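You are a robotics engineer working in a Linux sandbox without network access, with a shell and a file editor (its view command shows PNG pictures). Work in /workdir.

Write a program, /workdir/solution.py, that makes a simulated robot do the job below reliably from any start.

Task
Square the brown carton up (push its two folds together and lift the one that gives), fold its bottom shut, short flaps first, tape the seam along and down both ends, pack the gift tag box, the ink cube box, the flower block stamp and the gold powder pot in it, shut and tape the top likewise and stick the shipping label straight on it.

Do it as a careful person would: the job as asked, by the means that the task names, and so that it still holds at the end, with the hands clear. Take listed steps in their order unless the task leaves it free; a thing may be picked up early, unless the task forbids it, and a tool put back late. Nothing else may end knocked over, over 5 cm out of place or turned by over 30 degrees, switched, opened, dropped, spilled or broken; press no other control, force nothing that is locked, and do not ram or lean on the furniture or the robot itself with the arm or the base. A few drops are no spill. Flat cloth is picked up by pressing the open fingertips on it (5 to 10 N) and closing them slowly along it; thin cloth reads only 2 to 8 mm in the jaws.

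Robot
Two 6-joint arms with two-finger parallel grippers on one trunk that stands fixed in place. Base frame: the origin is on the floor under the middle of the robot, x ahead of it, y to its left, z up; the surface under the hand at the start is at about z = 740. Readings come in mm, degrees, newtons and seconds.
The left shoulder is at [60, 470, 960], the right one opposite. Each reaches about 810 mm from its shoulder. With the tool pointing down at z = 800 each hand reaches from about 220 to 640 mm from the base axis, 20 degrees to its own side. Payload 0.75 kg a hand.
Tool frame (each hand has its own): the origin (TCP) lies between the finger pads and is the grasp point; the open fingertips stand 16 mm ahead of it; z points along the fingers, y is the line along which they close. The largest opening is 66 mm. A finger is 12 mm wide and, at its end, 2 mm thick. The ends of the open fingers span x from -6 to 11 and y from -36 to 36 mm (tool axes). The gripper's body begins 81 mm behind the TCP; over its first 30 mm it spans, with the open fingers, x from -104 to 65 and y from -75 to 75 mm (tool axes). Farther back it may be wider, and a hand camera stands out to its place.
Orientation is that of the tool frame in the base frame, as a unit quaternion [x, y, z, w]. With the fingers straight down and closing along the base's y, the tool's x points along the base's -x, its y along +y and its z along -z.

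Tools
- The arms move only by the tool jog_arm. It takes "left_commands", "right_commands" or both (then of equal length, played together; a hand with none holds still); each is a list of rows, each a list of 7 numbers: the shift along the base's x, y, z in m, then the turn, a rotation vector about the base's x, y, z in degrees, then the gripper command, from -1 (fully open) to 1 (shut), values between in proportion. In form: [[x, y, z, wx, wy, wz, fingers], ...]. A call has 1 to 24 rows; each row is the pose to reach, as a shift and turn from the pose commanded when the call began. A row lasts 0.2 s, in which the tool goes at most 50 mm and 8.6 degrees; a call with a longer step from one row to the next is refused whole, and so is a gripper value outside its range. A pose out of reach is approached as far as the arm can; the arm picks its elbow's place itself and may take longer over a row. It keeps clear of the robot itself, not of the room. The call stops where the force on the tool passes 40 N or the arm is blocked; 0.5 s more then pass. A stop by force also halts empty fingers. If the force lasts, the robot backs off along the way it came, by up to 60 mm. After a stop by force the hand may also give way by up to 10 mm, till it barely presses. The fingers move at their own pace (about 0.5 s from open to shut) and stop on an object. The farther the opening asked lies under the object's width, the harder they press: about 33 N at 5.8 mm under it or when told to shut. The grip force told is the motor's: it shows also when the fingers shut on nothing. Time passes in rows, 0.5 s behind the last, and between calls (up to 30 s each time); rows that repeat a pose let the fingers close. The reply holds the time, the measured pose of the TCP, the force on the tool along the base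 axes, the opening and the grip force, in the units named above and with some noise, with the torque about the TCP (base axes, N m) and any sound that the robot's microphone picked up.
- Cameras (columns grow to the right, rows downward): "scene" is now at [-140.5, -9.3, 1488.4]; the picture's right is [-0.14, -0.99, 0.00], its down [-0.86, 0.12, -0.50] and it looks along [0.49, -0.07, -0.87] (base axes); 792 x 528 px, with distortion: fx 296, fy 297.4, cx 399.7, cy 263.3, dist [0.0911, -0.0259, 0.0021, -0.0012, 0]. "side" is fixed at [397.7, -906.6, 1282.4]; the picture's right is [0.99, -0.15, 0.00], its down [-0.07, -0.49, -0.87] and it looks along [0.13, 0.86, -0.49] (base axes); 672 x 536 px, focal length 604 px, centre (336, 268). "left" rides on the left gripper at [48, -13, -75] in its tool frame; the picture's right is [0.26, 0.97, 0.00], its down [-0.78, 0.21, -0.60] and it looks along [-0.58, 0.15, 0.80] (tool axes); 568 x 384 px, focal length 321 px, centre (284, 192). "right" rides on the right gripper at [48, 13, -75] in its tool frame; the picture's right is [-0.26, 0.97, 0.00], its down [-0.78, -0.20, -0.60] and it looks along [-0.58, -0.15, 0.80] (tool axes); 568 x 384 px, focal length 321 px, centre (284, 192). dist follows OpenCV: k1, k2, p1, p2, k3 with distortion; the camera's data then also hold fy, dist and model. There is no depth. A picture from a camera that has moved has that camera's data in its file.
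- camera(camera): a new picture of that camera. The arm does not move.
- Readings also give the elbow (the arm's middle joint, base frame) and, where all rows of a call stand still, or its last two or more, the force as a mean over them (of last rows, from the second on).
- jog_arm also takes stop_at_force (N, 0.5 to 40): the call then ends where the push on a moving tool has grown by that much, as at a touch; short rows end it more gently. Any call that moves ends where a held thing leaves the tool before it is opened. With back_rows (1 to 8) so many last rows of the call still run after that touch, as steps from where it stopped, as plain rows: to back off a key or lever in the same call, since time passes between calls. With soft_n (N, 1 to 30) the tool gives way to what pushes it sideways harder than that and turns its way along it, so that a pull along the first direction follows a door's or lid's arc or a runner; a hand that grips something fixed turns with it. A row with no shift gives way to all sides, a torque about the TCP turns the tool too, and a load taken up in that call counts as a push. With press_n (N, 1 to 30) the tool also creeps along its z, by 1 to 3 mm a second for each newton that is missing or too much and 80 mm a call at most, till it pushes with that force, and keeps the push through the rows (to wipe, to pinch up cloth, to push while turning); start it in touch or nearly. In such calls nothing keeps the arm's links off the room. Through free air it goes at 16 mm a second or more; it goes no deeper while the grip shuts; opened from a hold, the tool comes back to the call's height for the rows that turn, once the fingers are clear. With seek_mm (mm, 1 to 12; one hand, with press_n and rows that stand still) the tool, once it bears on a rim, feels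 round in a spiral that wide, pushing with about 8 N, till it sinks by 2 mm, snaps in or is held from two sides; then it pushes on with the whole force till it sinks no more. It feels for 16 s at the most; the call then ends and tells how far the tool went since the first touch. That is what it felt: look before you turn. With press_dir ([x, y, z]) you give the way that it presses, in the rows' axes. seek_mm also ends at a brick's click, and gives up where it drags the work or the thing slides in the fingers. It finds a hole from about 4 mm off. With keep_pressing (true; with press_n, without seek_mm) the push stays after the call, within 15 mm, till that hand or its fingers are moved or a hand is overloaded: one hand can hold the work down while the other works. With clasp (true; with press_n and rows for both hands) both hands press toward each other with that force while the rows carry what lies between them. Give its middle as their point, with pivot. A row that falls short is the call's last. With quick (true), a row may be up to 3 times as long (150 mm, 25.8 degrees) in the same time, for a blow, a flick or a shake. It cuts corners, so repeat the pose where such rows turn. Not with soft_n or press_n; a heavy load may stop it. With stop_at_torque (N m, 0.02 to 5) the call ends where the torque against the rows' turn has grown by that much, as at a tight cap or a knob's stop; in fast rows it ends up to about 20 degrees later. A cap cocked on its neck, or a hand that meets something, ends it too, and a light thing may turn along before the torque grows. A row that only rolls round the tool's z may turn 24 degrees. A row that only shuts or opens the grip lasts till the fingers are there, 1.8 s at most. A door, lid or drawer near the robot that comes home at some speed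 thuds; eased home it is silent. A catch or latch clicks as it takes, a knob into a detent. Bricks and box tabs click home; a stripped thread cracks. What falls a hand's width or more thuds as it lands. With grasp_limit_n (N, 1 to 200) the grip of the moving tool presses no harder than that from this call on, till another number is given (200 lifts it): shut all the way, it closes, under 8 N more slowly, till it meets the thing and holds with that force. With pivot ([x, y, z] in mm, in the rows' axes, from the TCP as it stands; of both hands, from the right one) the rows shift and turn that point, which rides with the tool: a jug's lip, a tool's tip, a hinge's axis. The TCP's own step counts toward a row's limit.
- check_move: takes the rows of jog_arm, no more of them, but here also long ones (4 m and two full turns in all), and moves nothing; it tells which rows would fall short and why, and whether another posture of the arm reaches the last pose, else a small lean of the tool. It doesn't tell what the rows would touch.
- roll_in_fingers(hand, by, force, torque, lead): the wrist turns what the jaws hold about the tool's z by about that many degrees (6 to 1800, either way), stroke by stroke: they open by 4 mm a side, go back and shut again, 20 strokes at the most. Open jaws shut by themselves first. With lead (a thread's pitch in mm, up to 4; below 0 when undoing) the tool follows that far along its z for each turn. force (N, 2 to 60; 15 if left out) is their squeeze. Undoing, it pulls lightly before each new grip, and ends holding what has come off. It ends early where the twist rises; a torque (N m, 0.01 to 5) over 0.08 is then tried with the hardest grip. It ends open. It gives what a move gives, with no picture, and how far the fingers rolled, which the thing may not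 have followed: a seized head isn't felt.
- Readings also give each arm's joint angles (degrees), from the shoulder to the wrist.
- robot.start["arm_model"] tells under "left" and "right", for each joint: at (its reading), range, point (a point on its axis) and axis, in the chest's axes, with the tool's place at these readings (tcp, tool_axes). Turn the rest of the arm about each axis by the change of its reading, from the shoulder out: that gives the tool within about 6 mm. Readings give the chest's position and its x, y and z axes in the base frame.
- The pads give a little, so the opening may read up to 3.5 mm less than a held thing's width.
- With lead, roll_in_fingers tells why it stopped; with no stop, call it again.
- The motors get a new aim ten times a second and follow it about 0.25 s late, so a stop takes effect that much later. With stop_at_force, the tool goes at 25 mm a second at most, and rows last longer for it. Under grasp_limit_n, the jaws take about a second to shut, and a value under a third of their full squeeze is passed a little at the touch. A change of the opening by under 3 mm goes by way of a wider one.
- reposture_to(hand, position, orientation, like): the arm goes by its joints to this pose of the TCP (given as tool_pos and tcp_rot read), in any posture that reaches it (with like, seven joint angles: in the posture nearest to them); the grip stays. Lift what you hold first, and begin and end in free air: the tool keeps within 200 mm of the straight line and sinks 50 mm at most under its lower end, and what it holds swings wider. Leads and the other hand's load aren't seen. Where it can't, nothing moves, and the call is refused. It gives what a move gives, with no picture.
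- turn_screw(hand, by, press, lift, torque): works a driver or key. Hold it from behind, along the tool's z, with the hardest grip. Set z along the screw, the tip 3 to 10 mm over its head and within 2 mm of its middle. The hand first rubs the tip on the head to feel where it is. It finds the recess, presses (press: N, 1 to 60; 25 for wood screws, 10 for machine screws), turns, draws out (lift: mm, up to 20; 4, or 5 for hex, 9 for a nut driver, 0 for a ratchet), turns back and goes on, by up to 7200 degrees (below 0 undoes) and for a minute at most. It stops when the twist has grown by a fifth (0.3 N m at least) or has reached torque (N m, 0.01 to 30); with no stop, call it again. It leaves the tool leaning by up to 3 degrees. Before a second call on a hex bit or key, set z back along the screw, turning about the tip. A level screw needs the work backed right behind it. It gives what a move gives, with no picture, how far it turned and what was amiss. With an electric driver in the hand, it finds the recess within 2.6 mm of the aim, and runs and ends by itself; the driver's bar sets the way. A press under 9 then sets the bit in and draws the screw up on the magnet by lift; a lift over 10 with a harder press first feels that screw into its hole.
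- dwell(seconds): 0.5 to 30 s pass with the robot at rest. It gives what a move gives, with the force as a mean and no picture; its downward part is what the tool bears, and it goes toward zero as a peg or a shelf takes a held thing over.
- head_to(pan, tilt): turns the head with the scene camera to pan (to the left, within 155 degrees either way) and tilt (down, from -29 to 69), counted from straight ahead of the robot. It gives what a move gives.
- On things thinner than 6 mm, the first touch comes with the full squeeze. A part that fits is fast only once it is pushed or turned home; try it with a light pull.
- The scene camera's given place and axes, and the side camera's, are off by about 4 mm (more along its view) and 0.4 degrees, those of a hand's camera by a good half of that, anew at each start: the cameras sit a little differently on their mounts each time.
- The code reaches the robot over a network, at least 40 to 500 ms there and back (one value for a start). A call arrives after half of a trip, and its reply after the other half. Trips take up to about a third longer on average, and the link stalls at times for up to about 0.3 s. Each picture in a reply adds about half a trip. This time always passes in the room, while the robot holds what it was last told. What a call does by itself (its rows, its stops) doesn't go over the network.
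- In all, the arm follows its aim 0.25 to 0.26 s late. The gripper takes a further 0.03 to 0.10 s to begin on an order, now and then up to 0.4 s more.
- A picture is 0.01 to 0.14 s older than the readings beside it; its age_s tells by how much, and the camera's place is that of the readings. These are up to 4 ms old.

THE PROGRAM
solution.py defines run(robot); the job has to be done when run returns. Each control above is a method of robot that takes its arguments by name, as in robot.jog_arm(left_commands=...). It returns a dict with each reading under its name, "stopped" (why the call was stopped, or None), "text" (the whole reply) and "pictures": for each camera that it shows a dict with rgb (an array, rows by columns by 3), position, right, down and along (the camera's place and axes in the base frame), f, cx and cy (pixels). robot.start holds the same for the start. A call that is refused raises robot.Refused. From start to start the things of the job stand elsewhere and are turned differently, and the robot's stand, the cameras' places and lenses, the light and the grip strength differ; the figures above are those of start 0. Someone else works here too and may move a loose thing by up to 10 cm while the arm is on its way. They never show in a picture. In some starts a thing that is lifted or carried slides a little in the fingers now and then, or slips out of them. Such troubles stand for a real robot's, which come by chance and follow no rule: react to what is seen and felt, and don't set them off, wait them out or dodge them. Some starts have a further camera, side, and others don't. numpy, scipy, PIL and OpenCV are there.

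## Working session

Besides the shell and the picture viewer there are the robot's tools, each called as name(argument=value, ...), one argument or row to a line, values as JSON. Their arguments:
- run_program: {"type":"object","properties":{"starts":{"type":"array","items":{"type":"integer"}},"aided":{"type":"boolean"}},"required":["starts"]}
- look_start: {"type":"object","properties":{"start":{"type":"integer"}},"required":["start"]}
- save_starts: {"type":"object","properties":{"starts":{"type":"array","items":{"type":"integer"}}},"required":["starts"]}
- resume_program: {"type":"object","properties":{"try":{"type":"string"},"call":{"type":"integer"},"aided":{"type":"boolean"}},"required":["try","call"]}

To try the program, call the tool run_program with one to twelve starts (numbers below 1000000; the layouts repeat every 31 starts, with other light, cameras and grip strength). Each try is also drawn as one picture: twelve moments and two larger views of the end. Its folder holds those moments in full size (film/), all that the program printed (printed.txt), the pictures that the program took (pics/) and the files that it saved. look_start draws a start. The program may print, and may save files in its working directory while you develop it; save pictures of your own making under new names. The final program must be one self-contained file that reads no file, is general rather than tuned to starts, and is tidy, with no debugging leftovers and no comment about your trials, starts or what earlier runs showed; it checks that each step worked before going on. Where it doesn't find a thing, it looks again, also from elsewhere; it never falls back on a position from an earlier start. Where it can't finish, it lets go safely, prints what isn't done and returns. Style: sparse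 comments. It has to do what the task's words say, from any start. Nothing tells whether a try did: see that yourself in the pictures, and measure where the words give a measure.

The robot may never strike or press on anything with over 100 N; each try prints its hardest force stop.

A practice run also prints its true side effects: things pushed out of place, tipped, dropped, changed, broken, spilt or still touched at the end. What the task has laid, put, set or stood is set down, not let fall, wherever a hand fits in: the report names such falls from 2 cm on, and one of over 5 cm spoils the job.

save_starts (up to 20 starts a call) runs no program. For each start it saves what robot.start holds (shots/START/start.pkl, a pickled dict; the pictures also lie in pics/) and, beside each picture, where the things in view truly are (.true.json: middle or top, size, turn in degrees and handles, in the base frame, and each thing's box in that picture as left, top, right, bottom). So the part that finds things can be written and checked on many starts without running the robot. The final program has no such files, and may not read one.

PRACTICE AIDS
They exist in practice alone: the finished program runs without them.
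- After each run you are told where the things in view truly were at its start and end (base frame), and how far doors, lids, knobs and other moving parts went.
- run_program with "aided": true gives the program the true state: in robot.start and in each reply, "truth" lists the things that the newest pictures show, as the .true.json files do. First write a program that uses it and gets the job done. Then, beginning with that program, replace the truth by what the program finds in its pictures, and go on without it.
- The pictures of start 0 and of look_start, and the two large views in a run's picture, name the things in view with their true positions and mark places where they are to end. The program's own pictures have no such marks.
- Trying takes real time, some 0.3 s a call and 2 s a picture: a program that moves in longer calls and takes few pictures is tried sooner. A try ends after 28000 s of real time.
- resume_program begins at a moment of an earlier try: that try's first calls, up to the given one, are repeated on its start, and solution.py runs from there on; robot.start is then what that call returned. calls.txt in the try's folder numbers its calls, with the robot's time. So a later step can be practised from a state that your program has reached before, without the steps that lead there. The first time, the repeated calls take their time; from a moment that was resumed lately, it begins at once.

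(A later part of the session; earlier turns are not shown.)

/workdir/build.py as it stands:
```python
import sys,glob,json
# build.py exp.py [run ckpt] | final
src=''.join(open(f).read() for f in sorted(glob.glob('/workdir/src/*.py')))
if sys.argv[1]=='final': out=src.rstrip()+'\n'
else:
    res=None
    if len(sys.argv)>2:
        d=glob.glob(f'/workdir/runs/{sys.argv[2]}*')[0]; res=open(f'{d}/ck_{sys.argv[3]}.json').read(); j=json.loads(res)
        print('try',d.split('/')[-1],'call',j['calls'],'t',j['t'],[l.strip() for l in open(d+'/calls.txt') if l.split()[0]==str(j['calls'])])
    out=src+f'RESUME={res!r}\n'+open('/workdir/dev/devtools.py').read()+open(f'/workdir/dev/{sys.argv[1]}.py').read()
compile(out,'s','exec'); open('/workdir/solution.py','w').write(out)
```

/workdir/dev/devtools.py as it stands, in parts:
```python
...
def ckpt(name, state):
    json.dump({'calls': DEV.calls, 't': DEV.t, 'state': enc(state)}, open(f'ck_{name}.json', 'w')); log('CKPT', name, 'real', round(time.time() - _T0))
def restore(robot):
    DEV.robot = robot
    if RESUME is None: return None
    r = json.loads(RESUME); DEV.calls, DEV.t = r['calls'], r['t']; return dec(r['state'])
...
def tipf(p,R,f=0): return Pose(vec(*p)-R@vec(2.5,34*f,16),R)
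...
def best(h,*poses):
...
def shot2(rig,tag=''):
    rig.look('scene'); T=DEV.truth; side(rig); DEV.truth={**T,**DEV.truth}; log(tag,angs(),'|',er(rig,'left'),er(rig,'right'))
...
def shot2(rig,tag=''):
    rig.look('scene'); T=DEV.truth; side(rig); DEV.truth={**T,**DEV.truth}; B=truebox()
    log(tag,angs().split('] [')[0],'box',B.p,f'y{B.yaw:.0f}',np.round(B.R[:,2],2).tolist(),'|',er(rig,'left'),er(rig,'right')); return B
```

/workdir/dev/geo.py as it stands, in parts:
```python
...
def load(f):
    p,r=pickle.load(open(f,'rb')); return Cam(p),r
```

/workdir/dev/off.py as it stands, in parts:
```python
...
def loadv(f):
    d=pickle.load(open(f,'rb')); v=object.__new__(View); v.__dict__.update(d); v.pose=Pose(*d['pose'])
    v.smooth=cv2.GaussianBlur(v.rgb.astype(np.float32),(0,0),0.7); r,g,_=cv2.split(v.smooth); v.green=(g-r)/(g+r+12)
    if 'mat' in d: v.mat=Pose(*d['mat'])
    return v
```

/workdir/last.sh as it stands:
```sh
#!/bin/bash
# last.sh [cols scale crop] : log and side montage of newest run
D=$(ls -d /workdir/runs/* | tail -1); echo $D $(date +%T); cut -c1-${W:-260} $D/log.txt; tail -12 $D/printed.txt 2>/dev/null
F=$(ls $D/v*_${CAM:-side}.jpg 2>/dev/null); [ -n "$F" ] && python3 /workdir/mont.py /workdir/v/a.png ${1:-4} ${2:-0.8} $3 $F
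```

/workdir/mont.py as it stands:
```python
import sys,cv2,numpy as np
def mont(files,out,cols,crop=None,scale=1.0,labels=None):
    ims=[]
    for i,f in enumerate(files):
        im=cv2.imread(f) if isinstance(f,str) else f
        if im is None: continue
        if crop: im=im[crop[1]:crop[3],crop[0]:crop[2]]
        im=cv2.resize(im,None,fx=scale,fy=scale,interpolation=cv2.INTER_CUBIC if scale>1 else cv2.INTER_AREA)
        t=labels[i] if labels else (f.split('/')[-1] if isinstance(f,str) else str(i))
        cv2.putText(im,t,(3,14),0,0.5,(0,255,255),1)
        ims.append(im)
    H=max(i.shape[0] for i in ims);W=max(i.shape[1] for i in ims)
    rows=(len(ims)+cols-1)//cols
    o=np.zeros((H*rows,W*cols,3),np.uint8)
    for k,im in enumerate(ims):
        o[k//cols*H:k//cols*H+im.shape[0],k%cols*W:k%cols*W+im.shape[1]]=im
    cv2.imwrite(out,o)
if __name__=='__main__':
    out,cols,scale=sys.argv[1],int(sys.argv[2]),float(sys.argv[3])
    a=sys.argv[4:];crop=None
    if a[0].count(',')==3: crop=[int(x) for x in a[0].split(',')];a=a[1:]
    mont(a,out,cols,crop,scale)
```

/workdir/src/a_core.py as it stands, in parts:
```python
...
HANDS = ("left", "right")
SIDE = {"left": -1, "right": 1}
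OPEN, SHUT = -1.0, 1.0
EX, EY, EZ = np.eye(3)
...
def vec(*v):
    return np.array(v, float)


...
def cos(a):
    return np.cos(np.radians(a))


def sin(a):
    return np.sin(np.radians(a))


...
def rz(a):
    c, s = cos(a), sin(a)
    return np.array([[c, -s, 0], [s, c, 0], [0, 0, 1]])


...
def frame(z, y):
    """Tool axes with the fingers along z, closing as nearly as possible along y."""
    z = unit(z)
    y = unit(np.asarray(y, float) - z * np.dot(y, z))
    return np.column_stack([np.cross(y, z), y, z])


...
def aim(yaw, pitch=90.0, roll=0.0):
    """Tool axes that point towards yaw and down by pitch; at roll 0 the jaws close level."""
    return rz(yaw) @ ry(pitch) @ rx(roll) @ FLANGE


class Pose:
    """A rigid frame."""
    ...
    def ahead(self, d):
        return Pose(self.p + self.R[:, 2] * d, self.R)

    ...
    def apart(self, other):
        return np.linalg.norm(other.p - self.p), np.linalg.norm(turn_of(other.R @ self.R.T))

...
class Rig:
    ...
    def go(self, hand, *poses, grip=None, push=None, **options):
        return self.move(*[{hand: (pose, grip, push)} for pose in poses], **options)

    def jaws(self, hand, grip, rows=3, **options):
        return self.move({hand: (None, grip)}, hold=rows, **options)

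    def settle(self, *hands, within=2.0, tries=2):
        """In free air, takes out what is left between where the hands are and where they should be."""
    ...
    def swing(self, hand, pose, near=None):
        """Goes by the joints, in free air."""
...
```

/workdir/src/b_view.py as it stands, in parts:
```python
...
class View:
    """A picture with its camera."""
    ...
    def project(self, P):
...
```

```bash
cd /workdir && for f in f6 f7 f8 f9 f10; do echo "## $f"; cat dev/$f.py; done; cat dev/off.py
```

```text
## f6
def run(robot):
    S=restore(robot); rig=S['rig']; F=S['F']
    pin=lambda y,z: F@tipf((28,y,z),aim(85,50,90))
    def cr(a,push,pitch=75,low=0,s=0,y=-85):
        return F@tipf((105+s+147*cos(a)-push,y,3+150*sin(a)-low),aim(180,pitch,90),-1)
    rig.swing('left',pin(-140,60)); rig.swing('right',cr(0,-14)+EZ*90)
    rig.move({'left':(pin(-140,7.5),SHUT),'right':cr(0,-14)},speed=15); rig.settle(*HANDS,within=1)
    rig.go('left',pin(-112,7.5),speed=6)
    rig.go('left',pin(-112,4),push=-EZ*12,speed=4); shot(rig)
    u=-F.R[:,0]*6
    rig.go('right',cr(0,0),push=u,speed=4); shot(rig)
    for a in (10,20,30,45):
        rig.go('right',cr(a,0),push=u,speed=8); shot(rig,a)
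        if DEV.truth['left wall']['now']<4: return
    ckpt('pin',S)
    rig.go('right',cr(25,2),cr(14,-4),cr(14,-20),cr(14,-20)+EZ*80,speed=12); shot(rig)
    rig.go('left',pin(-125,10),pin(-160,60)); shot(rig); rig.look('scene'); log(tr('brown','wall'))
    ckpt('free',S)
## f7
def run(robot):
    S=restore(robot); rig=S['rig']; F=Pose((487,77,740),rz(-85))
    pin=lambda y,z: F@tipf((55,y,z),aim(80,42,90))
    def cr(a,push=0,pitch=75,low=0,y=-15):
        return F@tipf((105+150*cos(a)-push+3*sin(a),y,-2+150*sin(a)-low),aim(180,pitch,90),-1)
    rig.move({'left':pin(-135,12),'right':cr(14,-12)+EZ*30},{'left':pin(-102,11),'right':cr(14,-12)},speed=15)
    rig.go('left',pin(-102,5),push=-EZ*12,speed=4); shot(rig)
    u=-F.R[:,0]
    rig.go('right',cr(14),push=u*6,speed=4)
    rig.go('right',cr(30),cr(45,0,72),push=u*5,speed=12); shot(rig)
    rig.go('right',cr(60,0,68,4),cr(75,0,64,10),cr(90,0,60,18),push=u*4,speed=12); shot(rig)
    rig.go('right',cr(90,0,60,34),push=u*3-EZ*10,speed=5); shot(rig)
    ckpt('sq',S)
    h=vec(-105,-42,80)
    at=lambda a,r,yaw,d=3: F@tipf(h+vec(r*sin(a)-d*cos(a),-r*cos(a)-d*sin(a),0),aim(yaw,15,0))
    rig.go('left',pin(-102,20),pin(-170,70)); shot(rig)
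    rig.swing('left',at(-60,110,45)+EZ*20); rig.go('left',at(-25,58,45),speed=20); shot(rig)
    ckpt('ready',S)
    for a,y in ((15,45),(45,50),(70,60),(90,68),(105,75)):
        rig.go('left',at(a,58,y),speed=10); shot(rig,a)
    ckpt('in',S)
    rig.go('left',at(105,58,75).ahead(-90),speed=15); shot(rig)
    rig.call('dwell',seconds=5); shot(rig)
## f8
def run(robot):
    S=restore(robot); rig=S['rig']; F=Pose((488,81,740),rz(-83))
    pin=lambda y,z: F@tipf((55,y,z),aim(80,42,90))
    h=vec(-105,-42,85)
    at=lambda a,r,yaw,p,d=3: F@tipf(h+vec(r*sin(a)-d*cos(a),-r*cos(a)-d*sin(a),0),aim(yaw,p,0))
    rig.go('left',pin(-102,20),pin(-170,70),pin(-190,120)+vec(0,150,60))
    P=[at(-25,58,25,25),at(15,58,30,22),at(45,58,40,18),at(70,58,50,15),at(90,58,60,15),at(108,58,72,15)]
    up=P[0]+vec(-40,50,120)
    rig.swing('left',up,best('left',up,*P)); rig.go('left',P[0],speed=20); shot2(rig)
    ckpt('ready',S)
    for p in P[1:]:
        rig.go('left',p,speed=10); shot2(rig)
    ckpt('in',S)
    rig.go('left',P[-1].ahead(-90),speed=15); shot2(rig)
    rig.call('dwell',seconds=5); shot2(rig)
## f9
def run(robot):
    S=restore(robot); rig=S['rig']; F=Pose((488,81,740),rz(-83))
    h=vec(-105,-42,85)
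    at=lambda a,r,yaw,p,d=3: F@tipf(h+vec(r*sin(a)-d*cos(a),-r*cos(a)-d*sin(a),0),aim(yaw,p,0))
    rig.go('left',at(118,58,78,12),speed=10); shot2(rig)
    R=rig['right'].target
    rig.go('right',R+EZ*14,speed=4); shot2(rig)
    rig.go('right',R+F.R@vec(20,0,25),R+F.R@vec(60,0,80),speed=8); shot2(rig)
    rig.go('left',at(118,58,78,12).ahead(-25),speed=5); shot2(rig)
    rig.go('left',at(118,58,78,12).ahead(-110),speed=15); shot2(rig)
    rig.call('dwell',seconds=20); shot2(rig)
    ckpt('lock',S)
## f10
def run(robot):
    S=restore(robot); rig=S['rig']
    rig.go('right',rig['right'].target+vec(0,-100,40)); rig.swing('right',rest_pose('right'))
    B=shot2(rig); B=Pose((*B.p[:2],818.5),rz(B.yaw)@rx(90))
    B1=Pose((470,20,861),rz(-90))
    opts=[]
    for s in (1,-1):
        G=Pose((-5,76.7,108),frame((sin(45),0,-cos(45)),(0,s,0)))
        path=[B+EZ*25]+[Pose(B.p+(B1.p-B.p)*t+EZ*z,B.towards(B1,t).R) for t,z in ((.25,55),(.5,62),(.75,48),(1,22))]+[B1+EZ*2]
        P=[(B@G).ahead(-70),B@G]+[b@G for b in path]; q=best('left',*P); opts.append((np.abs(q-rig['left'].q).sum(),G,P,q))
    _,G,P,q=min(opts,key=lambda o:o[0])
    rig.go('left',rig['left'].target+vec(-20,30,70),grip=OPEN); rig.swing('left',P[0],q); rig.go('left',P[1],speed=15); rig.jaws('left',SHUT); shot2(rig)
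    rig['left'].load=(0.1,vec(0,0,80))
    rig.go('left',P[2]); shot2(rig)
    rig.go('left',*P[3:5],speed=20); shot2(rig)
    rig.go('left',*P[5:7],speed=20); shot2(rig)
    rig.go('left',P[7],speed=6); shot2(rig); rig['left'].load=None
    rig.jaws('left',OPEN); shot2(rig)
    rig.go('left',P[7].ahead(-50),P[7].ahead(-50)+vec(-40,120,20)); shot2(rig)
    ckpt('up',S)
import glob,pickle,sys,json
exec(''.join(open(f).read() for f in sorted(glob.glob('/workdir/src/*.py'))))
np.set_printoptions(precision=1,suppress=True,linewidth=170)
def loadv(f):
    d=pickle.load(open(f,'rb')); v=object.__new__(View); v.__dict__.update(d); v.pose=Pose(*d['pose'])
    v.smooth=cv2.GaussianBlur(v.rgb.astype(np.float32),(0,0),0.7); r,g,_=cv2.split(v.smooth); v.green=(g-r)/(g+r+12)
    if 'mat' in d: v.mat=Pose(*d['mat'])
    return v
```

```bash
cd /workdir && ls runs | tail -5; ls runs/032*; cat runs/032*/log.txt | cut -c1-250; cat shots/1/pics/000_scene.true.json | python3 -c "
import json,sys
d=json.load(sys.stdin)
for t in (d if isinstance(d,list) else d.get('things',d)): print(json.dumps(t)[:420])"
```

```text
028_start1
029_start1
030_start1
031_start1
032_start1
calls.txt
ck_up.json
film
film.png
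log.txt
pics
printed.txt
solution.py
v107_scene.jpg
v107_scene.pkl
v108_side.jpg
v113_scene.jpg
v113_scene.pkl
v114_side.jpg
v116_scene.jpg
v116_scene.pkl
v117_side.jpg
v119_scene.jpg
v119_scene.pkl
v120_side.jpg
v122_scene.jpg
v122_scene.pkl
v123_side.jpg
v125_scene.jpg
v125_scene.pkl
v126_side.jpg
v128_scene.jpg
v128_scene.pkl
v129_side.jpg
v131_scene.jpg
v131_scene.pkl
v132_side.jpg
[108 160s]  th87 B[84 -1 0 1] T[? ? ? 0 box [506.5  81.1 818.8] y-97 [-0.99, 0.12, -0.0] | le[-0.7  1.9  4.2] F[ 0 -1 -3] re[ 1.3  0.2 -0.9] F[7 0 2]
[108 160s] best left 14 [ 42.8  29.2 143.8  -8.9 -83.1 -88.9]
[108 160s] best left 2 [ 42.8  29.2 143.8 171.1  83.1 -88.9]
[114 170s]  th87 B[84 -1 0 1] T[0 ? ? 0 box [506.5  81.4 818.6] y-97 [-0.99, 0.11, -0.0] | le[ 1.5 -1.5 -0.6] F[-2  2  6] re[-1.9 -0.7 -1.4] F[6 0 0]
[117 172s]  th87 B[84 -1 0 1] T[0 ? ? 0 box [502.2  79.  842.5] y-97 [-0.99, 0.13, 0.03] | le[-0.2 -2.8  0.6] F[ 3 -4 -9] re[-2.1 -0.6 -1.4] F[5 0 0]
[120 175s]  th87 B[83 -1 0 1] T[? -0 ? 0 box [485.7  48.1 899.2] y-95 [-0.7, 0.07, 0.71] | le[ 1.5 -1.3 -1.2] F[-7  4 -2] re[-2.3 -0.9 -1.2] F[4 0 0]
[123 179s]  th87 B[83 -1 0 -2] T[0 ? ? 0 box [466.   19.3 877.2] y-91 [-0.04, 0.01, 1.0] | le[-0.2  0.3 -0.2] F[-14  10  -4] re[-2.6 -0.9 -1. ] F[ 4 -1  0]
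[126 181s]  th87 B[83 -1 0 -0] T[0 ? ? 0 box [467.5  21.  863.7] y-91 [-0.02, 0.01, 1.0] | le[1.7 1.6 4.4] F[ 17 -11   2] re[-2.7 -0.8 -0.9] F[ 3 -1  0]
[129 184s]  th87 B[83 -1 0 -0] T[0 ? ? 0 box [468.5  20.4 861.2] y-91 [-0.0, -0.0, 1.0] | le[1.5 1.7 4.5] F[ 7 -4 -2] re[-2.8 -1.  -0.7] F[3 0 0]
[132 187s]  th87 B[83 -1 0 -0] T[0 ? 0 0 box [468.1  20.6 861.3] y-91 [0.0, -0.0, 1.0] | le[-1.6  0.1  2.1] F[10 -4  1] re[-3.  -0.7 -0.3] F[ 4 -1  0]
[132 187s] CKPT up real 98
{"name": "brown carton", "centre": [486.0, 75.0, 742.0], "size": [210.0, 91.0, 4.0], "yaw": -84.0, "tilt": 0, "foot_top_z": [740.0, 743.0]}
{"name": "gift tag box", "centre": [414.0, 386.0, 763.0], "size": [84.0, 52.0, 30.0], "yaw": 177.0, "tilt": 0, "foot_top_z": [748.0, 778.0], "box": [213, 228, 245, 261]}
{"name": "brown carton inside", "top": [446.0, 71.0, 818.0], "size": [198.0, 138.0], "yaw": -84.0}
{"name": "ink cube box", "centre": [417.0, 456.0, 761.0], "size": [104.0, 38.0, 26.0], "yaw": 177.0, "tilt": 0, "foot_top_z": [748.0, 774.0], "box": [186, 227, 217, 265]}
{"name": "flower block stamp", "centre": [410.0, 312.0, 761.0], "size": [62.0, 42.0, 27.0], "yaw": 177.0, "tilt": 0, "foot_top_z": [748.0, 775.0], "box": [247, 231, 269, 256]}
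{"name": "gold powder pot", "centre": [407.0, 240.0, 768.0], "size": [48.0, 48.0, 41.0], "yaw": 177.0, "tilt": 0, "foot_top_z": [748.0, 789.0], "box": [274, 230, 296, 252]}
{"name": "shipping label", "centre": [450.0, -440.0, 815.0], "size": [76.0, 114.0, 0.0], "yaw": -112.0, "tilt": 0, "foot_top_z": [814.0, 816.0], "box": [515, 182, 546, 218]}
{"name": "brown carton back bottom flap", "centre": [417.0, -82.0, 751.0], "handles": [[390.0, -119.0, 751.0]], "moves": "turns", "axis": [0.1, -1.0, 0.0], "pivot": [455.0, -79.0, 751.0], "now": 0.0, "shut_open": [90.0, 0.0], "box": [367, 218, 441, 250]}
{"name": "brown carton right bottom flap", "centre": [424.0, -112.0, 744.0], "handles": [[392.0, -91.0, 744.0]], "moves": "turns", "axis": [-0.1, 0.99, -0.03], "pivot": [462.0, -108.0, 744.0], "now": -0.0, "shut_open": [90.0, 0.0]}
{"name": "brown carton front bottom flap", "centre": [402.0, 67.0, 742.0], "handles": [[369.0, 98.0, 742.0]], "moves": "turns", "axis": [-0.1, 1.0, 0.0], "pivot": [440.0, 71.0, 742.0], "now": 0.0, "shut_open": [90.0, 0.0], "box": [315, 230, 390, 261]}
{"name": "brown carton left bottom flap", "centre": [403.0, 97.0, 748.0], "handles": [[376.0, 70.0, 749.0]], "moves": "turns", "axis": [0.1, -0.99, 0.03], "pivot": [441.0, 101.0, 748.0], "now": 0.0, "shut_open": [90.0, 0.0], "box": [314, 227, 368, 259]}
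{"name": "brown carton back wall", "centre": [500.0, -74.0, 751.0], "moves": "turns", "axis": [-1.0, -0.1, 0.0], "pivot": [511.0, -179.0, 749.0], "now": 178.0, "shut_open": [90.0, 0.0], "box": [360, 194, 436, 229]}
{"name": "brown carton right wall", "centre": [503.0, -104.0, 744.0], "moves": "turns", "axis": [-1.0, -0.1, 0.0], "pivot": [496.0, -30.0, 743.0], "now": 2.0, "shut_open": [90.0, 0.0]}
{"name": "brown carton left wall", "centre": [483.0, 105.0, 748.0], "moves": "turns", "axis": [-1.0, -0.1, 0.0], "pivot": [490.0, 30.0, 749.0], "now": 2.0, "shut_open": [90.0, 0.0], "box": [310, 205, 365, 237]}
{"name": "brown carton back top flap", "centre": [584.0, -66.0, 751.0], "handles": [[613.0, -63.0, 751.0]], "moves": "turns", "axis": [-0.1, 1.0, 0.0], "pivot": [546.0, -70.0, 751.0], "now": 0.0, "shut_open": [90.0, 0.0], "box": [359, 177, 427, 205]}
{"name": "order board", "centre": [412.0, 348.0, 744.0], "size": [140.0, 290.0, 8.0], "yaw": 177.0, "tilt": 0, "foot_top_z": [740.0, 748.0], "box": [182, 224, 304, 273]}
```

View /workdir/start0/pics/000_side.png

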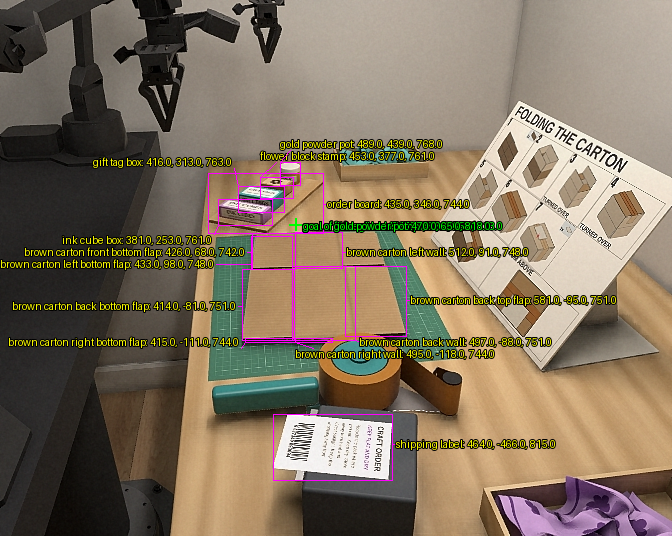

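View /workdir/v/a.png

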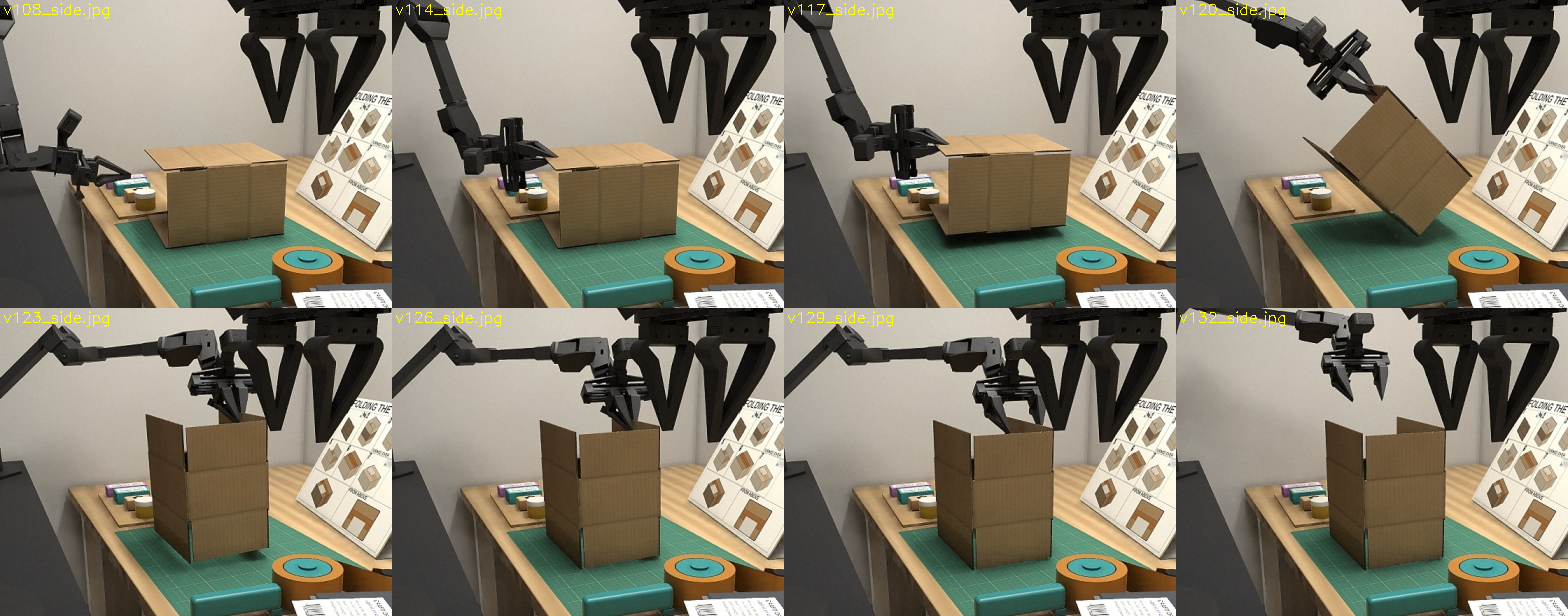

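```bash
cd /workdir && cat >> dev/devtools.py <<'E'
def flap(U,n,a,r,s=0,d=5.5):
    """point on the outside of the flap with outward normal n (box axes, U upright)"""
    n=vec(*n,0); half,h=(105,42) if n[0] else (75,46)
    return U(n*half+EZ*h+(EZ*cos(a)-n*sin(a))*r+(n*cos(a)+EZ*sin(a))*d+np.cross(EZ,n)*s)
def upright(B): return Pose(B.p,rz(B.yaw))
E
cat > dev/f11.py <<'E'
def run(robot):
    S=restore(robot); rig=S['rig']
    U=upright(shot2(rig))
    at=lambda a,p,r=60,d=5.5: tipf(flap(U,(1,0),a,r,0,d),aim(70,p,0))
    P=[at(-20,40),at(20,40),at(50,40),at(80,45),at(100,50),at(120,60),at(140,70)]
    rig.swing('right',P[0]+vec(0,-30,60),best('right',*P)); rig.go('right',P[0],grip=SHUT)
    for i in (1,2,3):
        rig.go('right',P[i],speed=10); U=upright(shot2(rig,'in'))
        rig.go('right',P[i-1],P[0] if i==1 else P[i-2] if i==2 else P[1],speed=15); U=upright(shot2(rig,'out'))
        P=[at(-20,40),at(20,40),at(50,40),at(80,45),at(100,50),at(120,60),at(140,70)]
    ckpt('a',S)
E
python3 build.py f11 032 up
```

```text
try 032_start1 call 132 t 186.9 ['132 187.6 s camera']
```

resume_program(
  try="032_start1",
  call=132,
  aided=true,
)

```text
start 1: the program ran to its end; ended at 212 s after 22 calls; force stops 0; side effects: wc tray was pushed out of place; picture: runs/033_start1/film.png
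truly, at the start (base frame, mm): brown carton middle [486.0, 75.0, 742.0], turned -84.0 degrees; gift tag box middle [414.0, 386.0, 763.0], turned 177.0 degrees; brown carton inside top [446.0, 71.0, 818.0], turned -84.0 degrees; ink cube box middle [417.0, 456.0, 761.0], turned 177.0 degrees; flower block stamp middle [410.0, 312.0, 761.0], turned 177.0 degrees; gold powder pot middle [407.0, 240.0, 768.0], turned 177.0 degrees; shipping label middle [450.0, -440.0, 815.0], turned -112.0 degrees; brown carton back bottom flap middle [417.0, -82.0, 751.0], turned to 0.0 degrees (shut 90.0, open 0.0); brown carton right bottom flap middle [424.0, -112.0, 744.0], turned to -0.0 degrees (shut 90.0, open 0.0); brown carton front bottom flap middle [402.0, 67.0, 742.0], turned to 0.0 degrees (shut 90.0, open 0.0); brown carton left bottom flap middle [403.0, 97.0, 748.0], turned to 0.0 degrees (shut 90.0, open 0.0); brown carton back wall middle [500.0, -74.0, 751.0], turned to 178.0 degrees (shut 90.0, open 0.0); brown carton right wall middle [503.0, -104.0, 744.0], turned to 2.0 degrees (shut 90.0, open 0.0); brown carton left wall middle [483.0, 105.0, 748.0], turned to 2.0 degrees (shut 90.0, open 0.0); brown carton back top flap middle [584.0, -66.0, 751.0], turned to 0.0 degrees (shut 90.0, open 0.0); order board middle [412.0, 348.0, 744.0], turned 177.0 degrees
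truly, at the end (base frame, mm): brown carton middle [395.0, 149.0, 861.0], turned -87.0 degrees; gift tag box middle [406.0, 436.0, 763.0], turned 180.0 degrees; ink cube box middle [406.0, 506.0, 761.0], turned 180.0 degrees; flower block stamp middle [405.0, 362.0, 761.0], turned 180.0 degrees; gold powder pot middle [405.0, 290.0, 768.0], turned 180.0 degrees; shipping label middle [450.0, -440.0, 815.0], turned -112.0 degrees; brown carton right bottom flap middle [477.0, 43.0, 941.0], turned to 1.5 degrees (shut 90.0, open 0.0); brown carton back bottom flap middle [549.0, 149.0, 945.0], turned to -0.2 degrees (shut 90.0, open 0.0); brown carton right wall middle [477.0, 42.0, 861.0], turned to 87.3 degrees (shut 90.0, open 0.0); brown carton left bottom flap middle [467.0, 220.0, 917.0], turned to 69.4 degrees (shut 90.0, open 0.0); brown carton front bottom flap middle [395.0, 149.0, 945.0], turned to 0.1 degrees (shut 90.0, open 0.0); brown carton back wall middle [549.0, 149.0, 861.0], turned to 92.7 degrees (shut 90.0, open 0.0); brown carton left wall middle [467.0, 256.0, 861.0], turned to 87.3 degrees (shut 90.0, open 0.0); brown carton right top flap middle [477.0, 42.0, 782.0], turned to -0.0 degrees (shut 90.0, open 0.0); brown carton front top flap middle [396.0, 149.0, 778.0], turned to 0.3 degrees (shut 90.0, open 0.0); brown carton back top flap middle [549.0, 149.0, 778.0], turned to 0.2 degrees (shut 90.0, open 0.0)
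truly, parts that move: brown carton back bottom flap turns from 90 (shut) to 0 (open) degrees: 0 at the start, -1.6 to 1.3 on the way, -0.2 at the end; brown carton right bottom flap turns from 90 (shut) to 0 (open) degrees: -0 at the start, -1.3 to 3.6 on the way, 1.5 at the end; brown carton front bottom flap turns from 90 (shut) to 0 (open) degrees: 0 at the start, 0 to 0.3 on the way, 0.1 at the end; brown carton left bottom flap turns from 90 (shut) to 0 (open) degrees: 0 at the start, 0 to 83.7 on the way, 69.4 at the end; brown carton back wall turns from 90 (shut) to 0 (open) degrees: 178 at the start, 92.6 to 178 on the way, 92.7 at the end; brown carton right wall turns from 90 (shut) to 0 (open) degrees: 2 at the start, 2 to 87.4 on the way, 87.3 at the end; brown carton left wall turns from 90 (shut) to 0 (open) degrees: 2 at the start, 2 to 87.4 on the way, 87.3 at the end; brown carton back top flap turns from 90 (shut) to 0 (open) degrees: 0 at the start, 0 to 0.2 on the way, 0.2 at the end
```

```bash
cd /workdir && ./last.sh 4 0.6 0,0,560,440
```

```text
/workdir/runs/033_start1 18:34:01
[134 187s]  th87 B[83 -1 0 -0] T[0 ? 0 0 box [468.1  20.6 861.3] y-91 [0.0, -0.0, 1.0] | le[-1.6  0.1  2.1] F[10 -4  1] re[-3.  -0.7 -0.3] F[ 4 -1  0]
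[134 187s] best right 30 [ 30.6  15.4 101.3  57.6  35.2 -80.1]
[139 194s] in th87 B[83 1 0 -0] T[? -0 0 ? box [468.9  41.6 861.3] y-91 [0.0, 0.0, 1.0] | le[-2.5  0.9  2.8] F[ 7 -3  0] re[ 0.2 -0.2  1.4] F[-7 -6  0]
[142 196s] out th87 B[83 1 0 -0] T[0 -0 ? ? box [469.   42.  861.2] y-91 [0.0, 0.0, 1.0] | le[-2.5  1.   3.1] F[ 5 -3 -1] re[-0.4 -0.3  0.9] F[ 9  6 -2]
[145 200s] in th87 B[83 2 0 -0] T[? -0 0 ? box [471.   91.8 861.2] y-90 [0.0, 0.0, 1.0] | le[-2.7  1.2  3.6] F[ 5 -3 -1] re[1.5 1.7 2.3] F[-5 -4  2]
[148 203s] out th87 B[83 1 0 -0] T[0 -0 ? ? box [471.1  92.  861.2] y-90 [-0.0, -0.0, 1.0] | le[-2.9  1.4  4. ] F[ 4 -2 -1] re[-0.1  0.7  0.4] F[ 8  6 -2]
[151 208s] in th87 B[74 4 0 -0] T[? -0 0 0 box [472.7 152.8 862.3] y-88 [-0.0, 0.01, 1.0] | le[-3.2  1.5  4.7] F[ 5 -1 -1] re[ 3.3 -2.8  3.1] F[-6 -9  2]
[154 211s] out th87 B[69 2 0 -0] T[? -0 0 0 box [472.2 148.8 861.2] y-88 [-0.0, 0.0, 1.0] | le[-3.3  1.6  5.1] F[ 4 -1 -1] re[ 1.  -0.1 -0.2] F[ 9  9 -2]
[154 211s] CKPT a real 85
```

View /workdir/v/a.png

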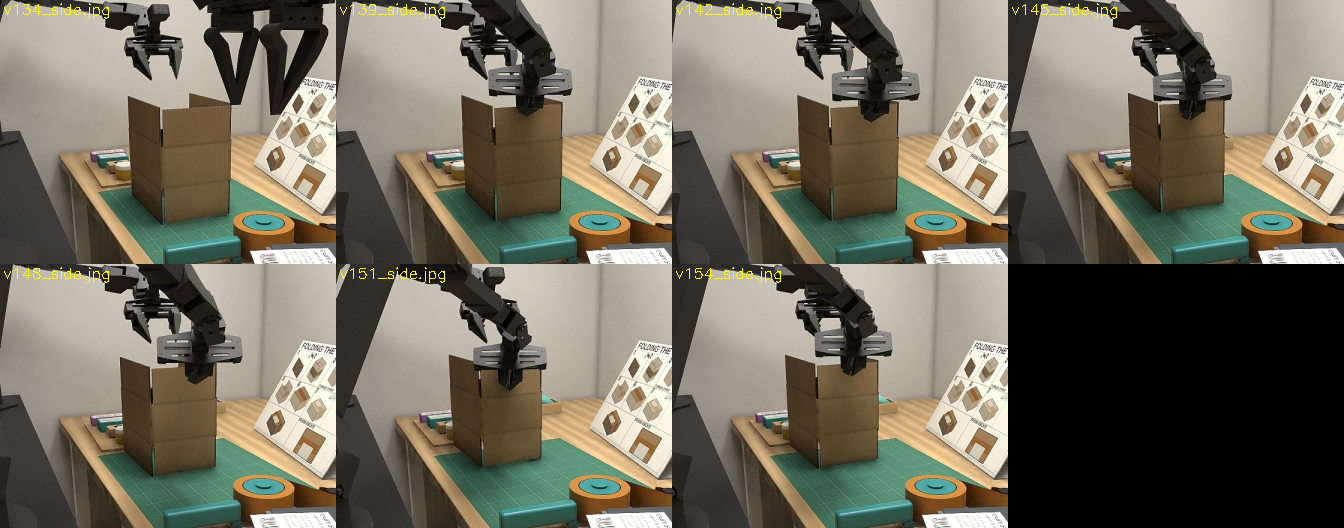

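```bash
cd /workdir && cat > dev/f11.py <<'E'
def run(robot):
    S=restore(robot); rig=S['rig']
    U=upright(shot2(rig))
    G=U@Pose((-5,76.7,108),frame((sin(45),0,-cos(45)),(0,1,0)))
    if G.apart(rig['left'].target)[1]>90: G=Pose(G.p,G.R@rz(180))
    rig.go('left',G.ahead(-50),G); rig.settle('left',within=1); rig.jaws('left',SHUT)
    ckpt('held',S)
    at=lambda a,p,r=60,d=5.5: tipf(flap(U,(1,0),a,r,0,d),aim(70,p,0))
    P=[at(-20,40),at(20,40),at(50,40),at(80,45),at(100,50),at(120,60),at(140,70),at(155,75,55)]
    rig.swing('right',P[0]+vec(0,-30,60),best('right',*P)); rig.go('right',P[0],grip=SHUT)
    for i,back in ((2,0),(3,1),(4,1),(5,2),(6,2)):
        rig.go('right',*P[(0 if i==2 else b)+1:i+1],speed=12); shot2(rig,f'in{i}')
        rig.go('right',*P[back:i][::-1],speed=15); shot2(rig,'out'); b=back
    ckpt('a',S)
E
python3 build.py f11 032 up
```

```text
try 032_start1 call 132 t 186.9 ['132 187.6 s camera']
```

resume_program(
  try="032_start1",
  call=132,
  aided=true,
)

```text
start 1: the program ran to its end; ended at 233 s after 38 calls; force stops 0; side effects: wc carton back bottom is still touched; picture: runs/034_start1/film.png
truly, at the start (base frame, mm): brown carton middle [486.0, 75.0, 742.0], turned -84.0 degrees; gift tag box middle [414.0, 386.0, 763.0], turned 177.0 degrees; brown carton inside top [446.0, 71.0, 818.0], turned -84.0 degrees; ink cube box middle [417.0, 456.0, 761.0], turned 177.0 degrees; flower block stamp middle [410.0, 312.0, 761.0], turned 177.0 degrees; gold powder pot middle [407.0, 240.0, 768.0], turned 177.0 degrees; shipping label middle [450.0, -440.0, 815.0], turned -112.0 degrees; brown carton back bottom flap middle [417.0, -82.0, 751.0], turned to 0.0 degrees (shut 90.0, open 0.0);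 brown carton right bottom flap middle [424.0, -112.0, 744.0], turned to -0.0 degrees (shut 90.0, open 0.0); brown carton front bottom flap middle [402.0, 67.0, 742.0], turned to 0.0 degrees (shut 90.0, open 0.0); brown carton left bottom flap middle [403.0, 97.0, 748.0], turned to 0.0 degrees (shut 90.0, open 0.0); brown carton back wall middle [500.0, -74.0, 751.0], turned to 178.0 degrees (shut 90.0, open 0.0); brown carton right wall middle [503.0, -104.0, 744.0], turned to 2.0 degrees (shut 90.0, open 0.0); brown carton left wall middle [483.0, 105.0, 748.0], turned to 2.0 degrees (shut 90.0, open 0.0); brown carton back top flap middle [584.0, -66.0, 751.0], turned to 0.0 degrees (shut 90.0, open 0.0); order board middle [412.0, 348.0, 744.0], turned 177.0 degrees
truly, at the end (base frame, mm): brown carton middle [386.0, 32.0, 864.0], turned -91.0 degrees; gift tag box middle [414.0, 386.0, 763.0], turned 177.0 degrees; brown carton inside top [463.0, 29.0, 904.0], turned -91.0 degrees; ink cube box middle [417.0, 456.0, 761.0], turned 177.0 degrees; flower block stamp middle [410.0, 312.0, 761.0], turned 177.0 degrees; gold powder pot middle [407.0, 240.0, 768.0], turned 177.0 degrees; shipping label middle [450.0, -440.0, 815.0], turned -112.0 degrees; brown carton back bottom flap middle [540.0, 19.0, 948.0], turned to -0.7 degrees (shut 90.0, open 0.0); brown carton right bottom flap middle [463.0, -46.0, 918.0], turned to 68.9 degrees (shut 90.0, open 0.0); brown carton right wall middle [461.0, -80.0, 861.0], turned to 87.0 degrees (shut 90.0, open 0.0); brown carton back wall middle [540.0, 21.0, 864.0], turned to 93.0 degrees (shut 90.0, open 0.0); brown carton front bottom flap middle [385.0, 30.0, 948.0], turned to -1.4 degrees (shut 90.0, open 0.0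); brown carton left bottom flap middle [463.0, 99.0, 927.0], turned to 59.5 degrees (shut 90.0, open 0.0); brown carton left wall middle [465.0, 133.0, 867.0], turned to 87.0 degrees (shut 90.0, open 0.0); brown carton right top flap middle [461.0, -78.0, 781.0], turned to -0.0 degrees (shut 90.0, open 0.0); brown carton back top flap middle [539.0, 24.0, 780.0], turned to 0.6 degrees (shut 90.0, open 0.0)
truly, parts that move: brown carton back bottom flap turns from 90 (shut) to 0 (open) degrees: 0 at the start, -0.7 to 1.1 on the way, -0.7 at the end; brown carton right bottom flap turns from 90 (shut) to 0 (open) degrees: -0 at the start, -1.3 to 88.1 on the way, 68.9 at the end; brown carton front bottom flap turns from 90 (shut) to 0 (open) degrees: 0 at the start, -1.4 to 5.1 on the way, -1.4 at the end; brown carton left bottom flap turns from 90 (shut) to 0 (open) degrees: 0 at the start, 0 to 83 on the way, 59.5 at the end; brown carton back wall turns from 90 (shut) to 0 (open) degrees: 178 at the start, 92.1 to 178 on the way, 93 at the end; brown carton right wall turns from 90 (shut) to 0 (open) degrees: 2 at the start, 2 to 87.9 on the way, 87 at the end; brown carton left wall turns from 90 (shut) to 0 (open) degrees: 2 at the start, 2 to 87.9 on the way, 87 at the end; brown carton back top flap turns from 90 (shut) to 0 (open) degrees: 0 at the start, 0 to 3.2 on the way, 0.6 at the end
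```

```bash
cd /workdir && ./last.sh 4 0.6 0,0,560,440
```

```text
/workdir/runs/034_start1 18:36:40
[134 187s]  th87 B[83 -1 0 -0] T[0 ? 0 0 box [468.1  20.6 861.3] y-91 [0.0, -0.0, 1.0] | le[-1.6  0.1  2.1] F[10 -4  1] re[-3.  -0.7 -0.3] F[ 4 -1  0]
[138 195s] CKPT held real 10
[138 195s] best right 29 [ 30.6  15.4 101.3  57.6  35.2 -80.1]
[143 201s] in2 th87 B[83 38 0 0] T[? -0 0 1 box [465.3  26.8 861.9] y-93 [0.01, 0.0, 1.0] | le[2.9 3.  2. ] F[ 6 -1  4] re[ 4.7 -5.   3.4] F[ -7 -11   2]
[146 204s] out th87 B[82 17 -0 -0] T[0 -0 ? 1 box [465.   26.3 861.2] y-92 [-0.0, 0.0, 1.0] | le[2.6 2.7 1.9] F[ 5 -1  3] re[ 1.4 -0.1 -1.1] F[ 8  6 -2]
[149 208s] in3 th87 B[82 71 -0 -0] T[? -0 1 1 box [464.7  26.1 861.3] y-93 [-0.0, 0.0, 1.0] | le[2.5 2.5 1.9] F[3 0 3] re[ 4.  -0.9  7.4] F[-7 -7  3]
[152 211s] out th87 B[82 36 -0 -0] T[0 -0 ? 1 box [464.7  25.6 861.2] y-92 [-0.0, 0.0, 1.0] | le[2.1 2.3 1.7] F[ 3 -1  2] re[0.9 0.7 1.9] F[ 8  6 -1]
[155 214s] in4 th88 B[82 74 2 1] T[? -0 -1 2 box [468.8  30.8 861.2] y-94 [-0.0, 0.0, 1.0] | le[5.6 5.9 1.8] F[5 1 1] re[ 6.2  0.4 24.2] F[-11 -15  14]
[158 218s] out th87 B[82 40 1 -0] T[0 -0 ? 1 box [464.7  25.3 861.2] y-92 [-0.0, 0.0, 1.0] | le[2.4 2.3 1.9] F[2 1 3] re[ 0.5  0.  -0.3] F[ 9  7 -2]
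[161 222s] in5 th88 B[82 83 5 1] T[? -0 ? 3 box [471.3  34.1 861.1] y-95 [-0.0, 0.0, 1.0] | le[7.5 8.  1.4] F[4 2 2] re[ 7.9 -0.2 34.9] F[-11 -19  18]
[164 225s] out th87 B[60 46 -0 -0] T[? -0 -0 1 box [463.9  25.6 861.3] y-93 [-0.0, 0.0, 1.0] | le[1.6 1.7 1.9] F[2 0 2] re[-0.3 -0.9 -0.9] F[ 8  7 -2]
[167 228s] in6 th87 B[60 88 1 0] T[? -0 -2 3 box [468.8  31.3 861.3] y-93 [-0.0, 0.0, 1.0] | le[6.1 6.8 1.7] F[4 3 2] re[ 4.  11.  48.1] F[ -9 -10  24]
[170 232s] out th87 B[60 69 -1 -1] T[? -0 ? 1 box [463.5  26.2 864.1] y-92 [-0.01, -0.02, 1.0] | le[1.2 0.5 4.2] F[0 1 2] re[ 0.2 -0.8 -1.8] F[ 8  7 -2]
[170 232s] CKPT a real 93
```

View /workdir/v/a.png

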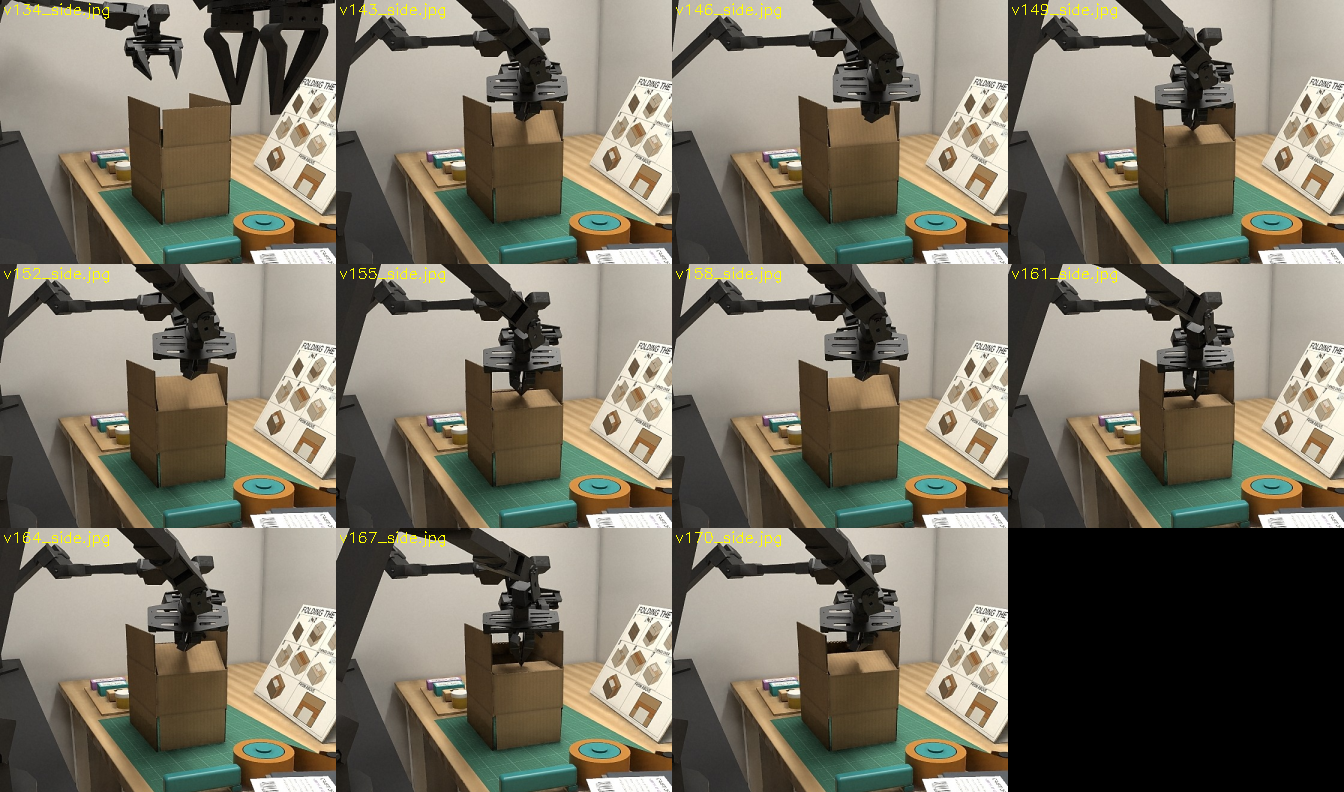

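```bash
cd /workdir && python3 - <<'E'
import cv2,numpy as np
def c(f,x,y,w,h,s=3): return cv2.resize(cv2.imread(f)[y:y+h,x:x+w],None,fx=s,fy=s,interpolation=cv2.INTER_CUBIC)
g=lambda a:(255*(a/255.)**0.55).astype(np.uint8)
a=[c('runs/032_start1/v108_side.jpg',20,130,190,160),c('runs/032_start1/v114_side.jpg',40,130,190,160),c('runs/032_start1/v120_side.jpg',130,0,190,160)]
b=[c('runs/034_start1/v134_side.jpg',160,0,190,160),c('runs/034_start1/v149_side.jpg',230,60,190,160),c('runs/034_start1/v167_side.jpg',220,60,190,160)]
cv2.imwrite('v/b.png',g(np.vstack([np.hstack(a),np.hstack(b)])))
E
```

```text
(no output)
```

View /workdir/v/b.png

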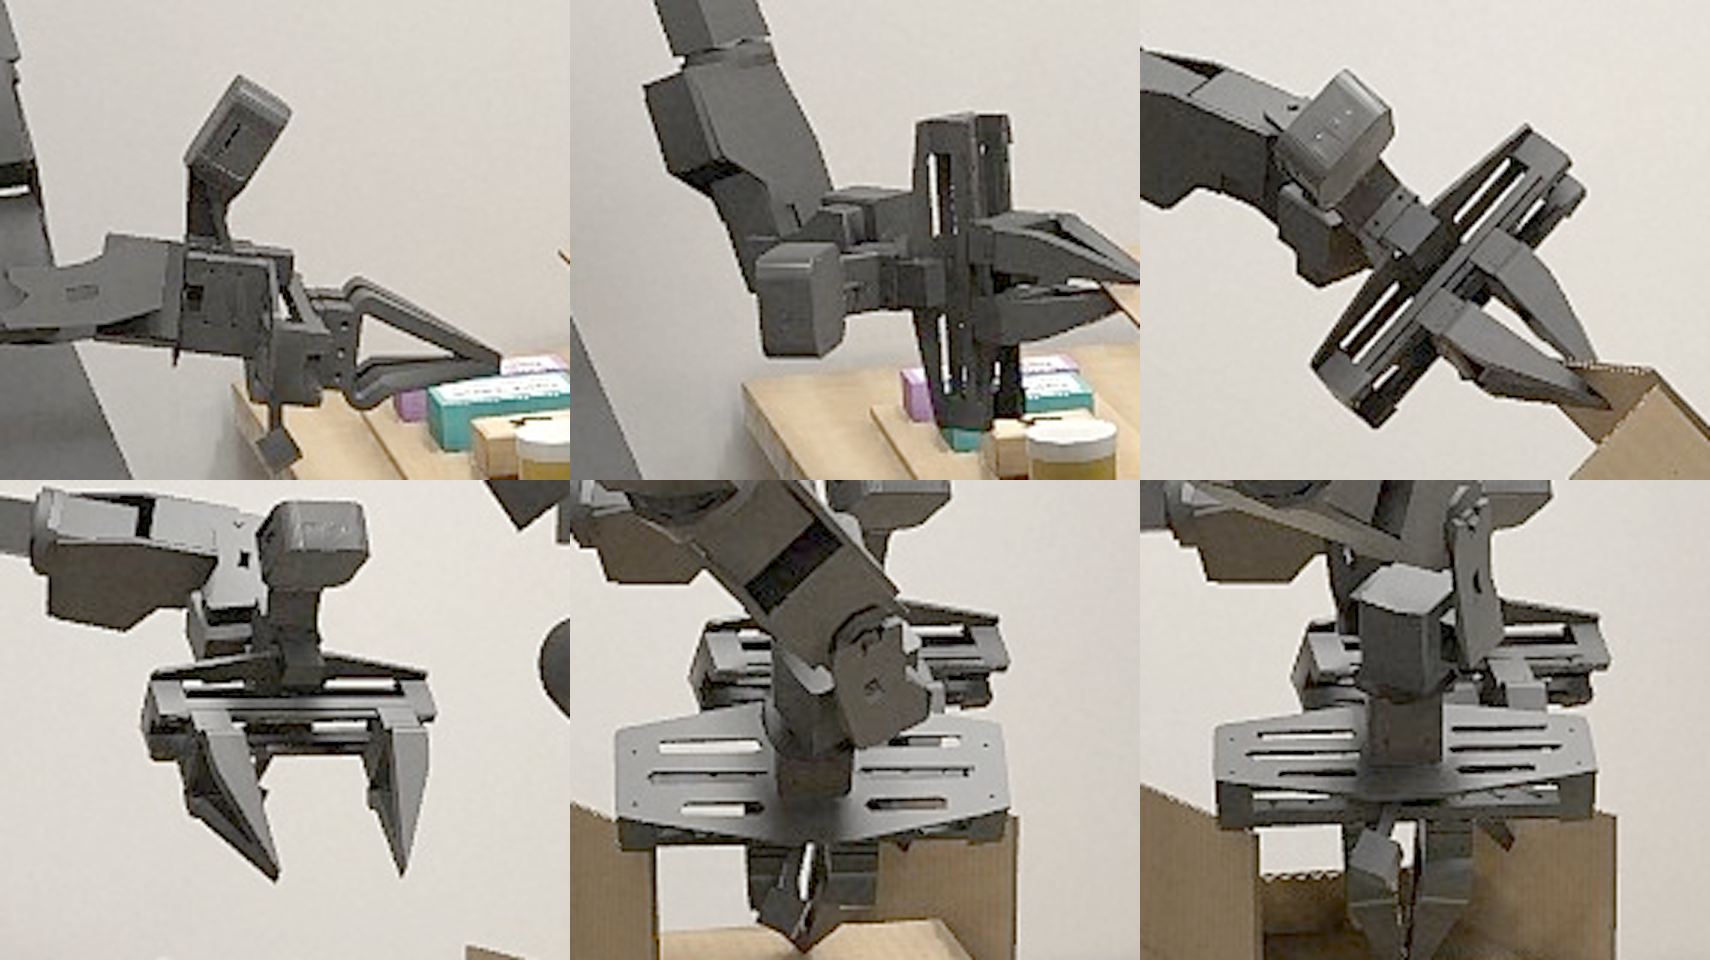

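```bash
cd /workdir && cat > dev/ov.py <<'E'
exec(open('dev/off.py').read())
import itertools
S=pickle.load(open('shots/1/start.pkl','rb')); sv=View(S['pictures']['side'])
def box(lo,hi): return np.array(list(itertools.product(*zip(lo,hi))),float)
def parts(h,w):
    s=SIDE[h]; out=[]
    for f in (-1,1):
        out.append(np.array([(x,f*(w/2+y),z) for z,xs,ys in ((16,(-3.5,8.5),(0,2.5)),(-42,(-24,28),(0,22)),(-58,(-28,32),(0,24)),(-81,(-20,24),(0,24))) for x in xs for y in ys]))
    out+=[box((-24,-75,-112),(30,75,-81)),box((-30,-18,-160),(22,18,-112)),box((30,13*s-11,-98),(62,13*s+11,-72)),box((-62,-14,-150),(-24,14,-122)),box((-112,-22,-150),(-62,22,-104)),box((-25,-25,-215),(22,25,-160))]
    return out
ims=[]
for r,n,x,y in (('032',107,20,130),('032',113,40,130),('032',119,130,0),('034',133,160,0),('034',148,230,60),('034',133,390,0)):
    v=loadv(glob.glob(f'runs/{r}*/v{n:03d}_scene.pkl')[0]); im=cv2.imread(glob.glob(f'runs/{r}*/v{n+1:03d}_side.jpg')[0])
    im=(255*(im/255.)**0.5).astype(np.uint8); im=cv2.resize(im,None,fx=3,fy=3,interpolation=cv2.INTER_CUBIC)
    for h in HANDS:
        p,R,w,q=v.arms[h]; T=Pose(p,R)
        for P in parts(h,w):
            uv=(sv.project(T(P))+0.5)*3; cv2.polylines(im,[cv2.convexHull(uv.astype(np.int32))],True,(0,0,255),1,cv2.LINE_AA)
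    ims.append(im[3*y:3*y+450,3*x:3*x+540])
cv2.imwrite('v/b.png',np.vstack([np.hstack(ims[:3]),np.hstack(ims[3:])]))
E
python3 dev/ov.py
```

```text
(no output)
```

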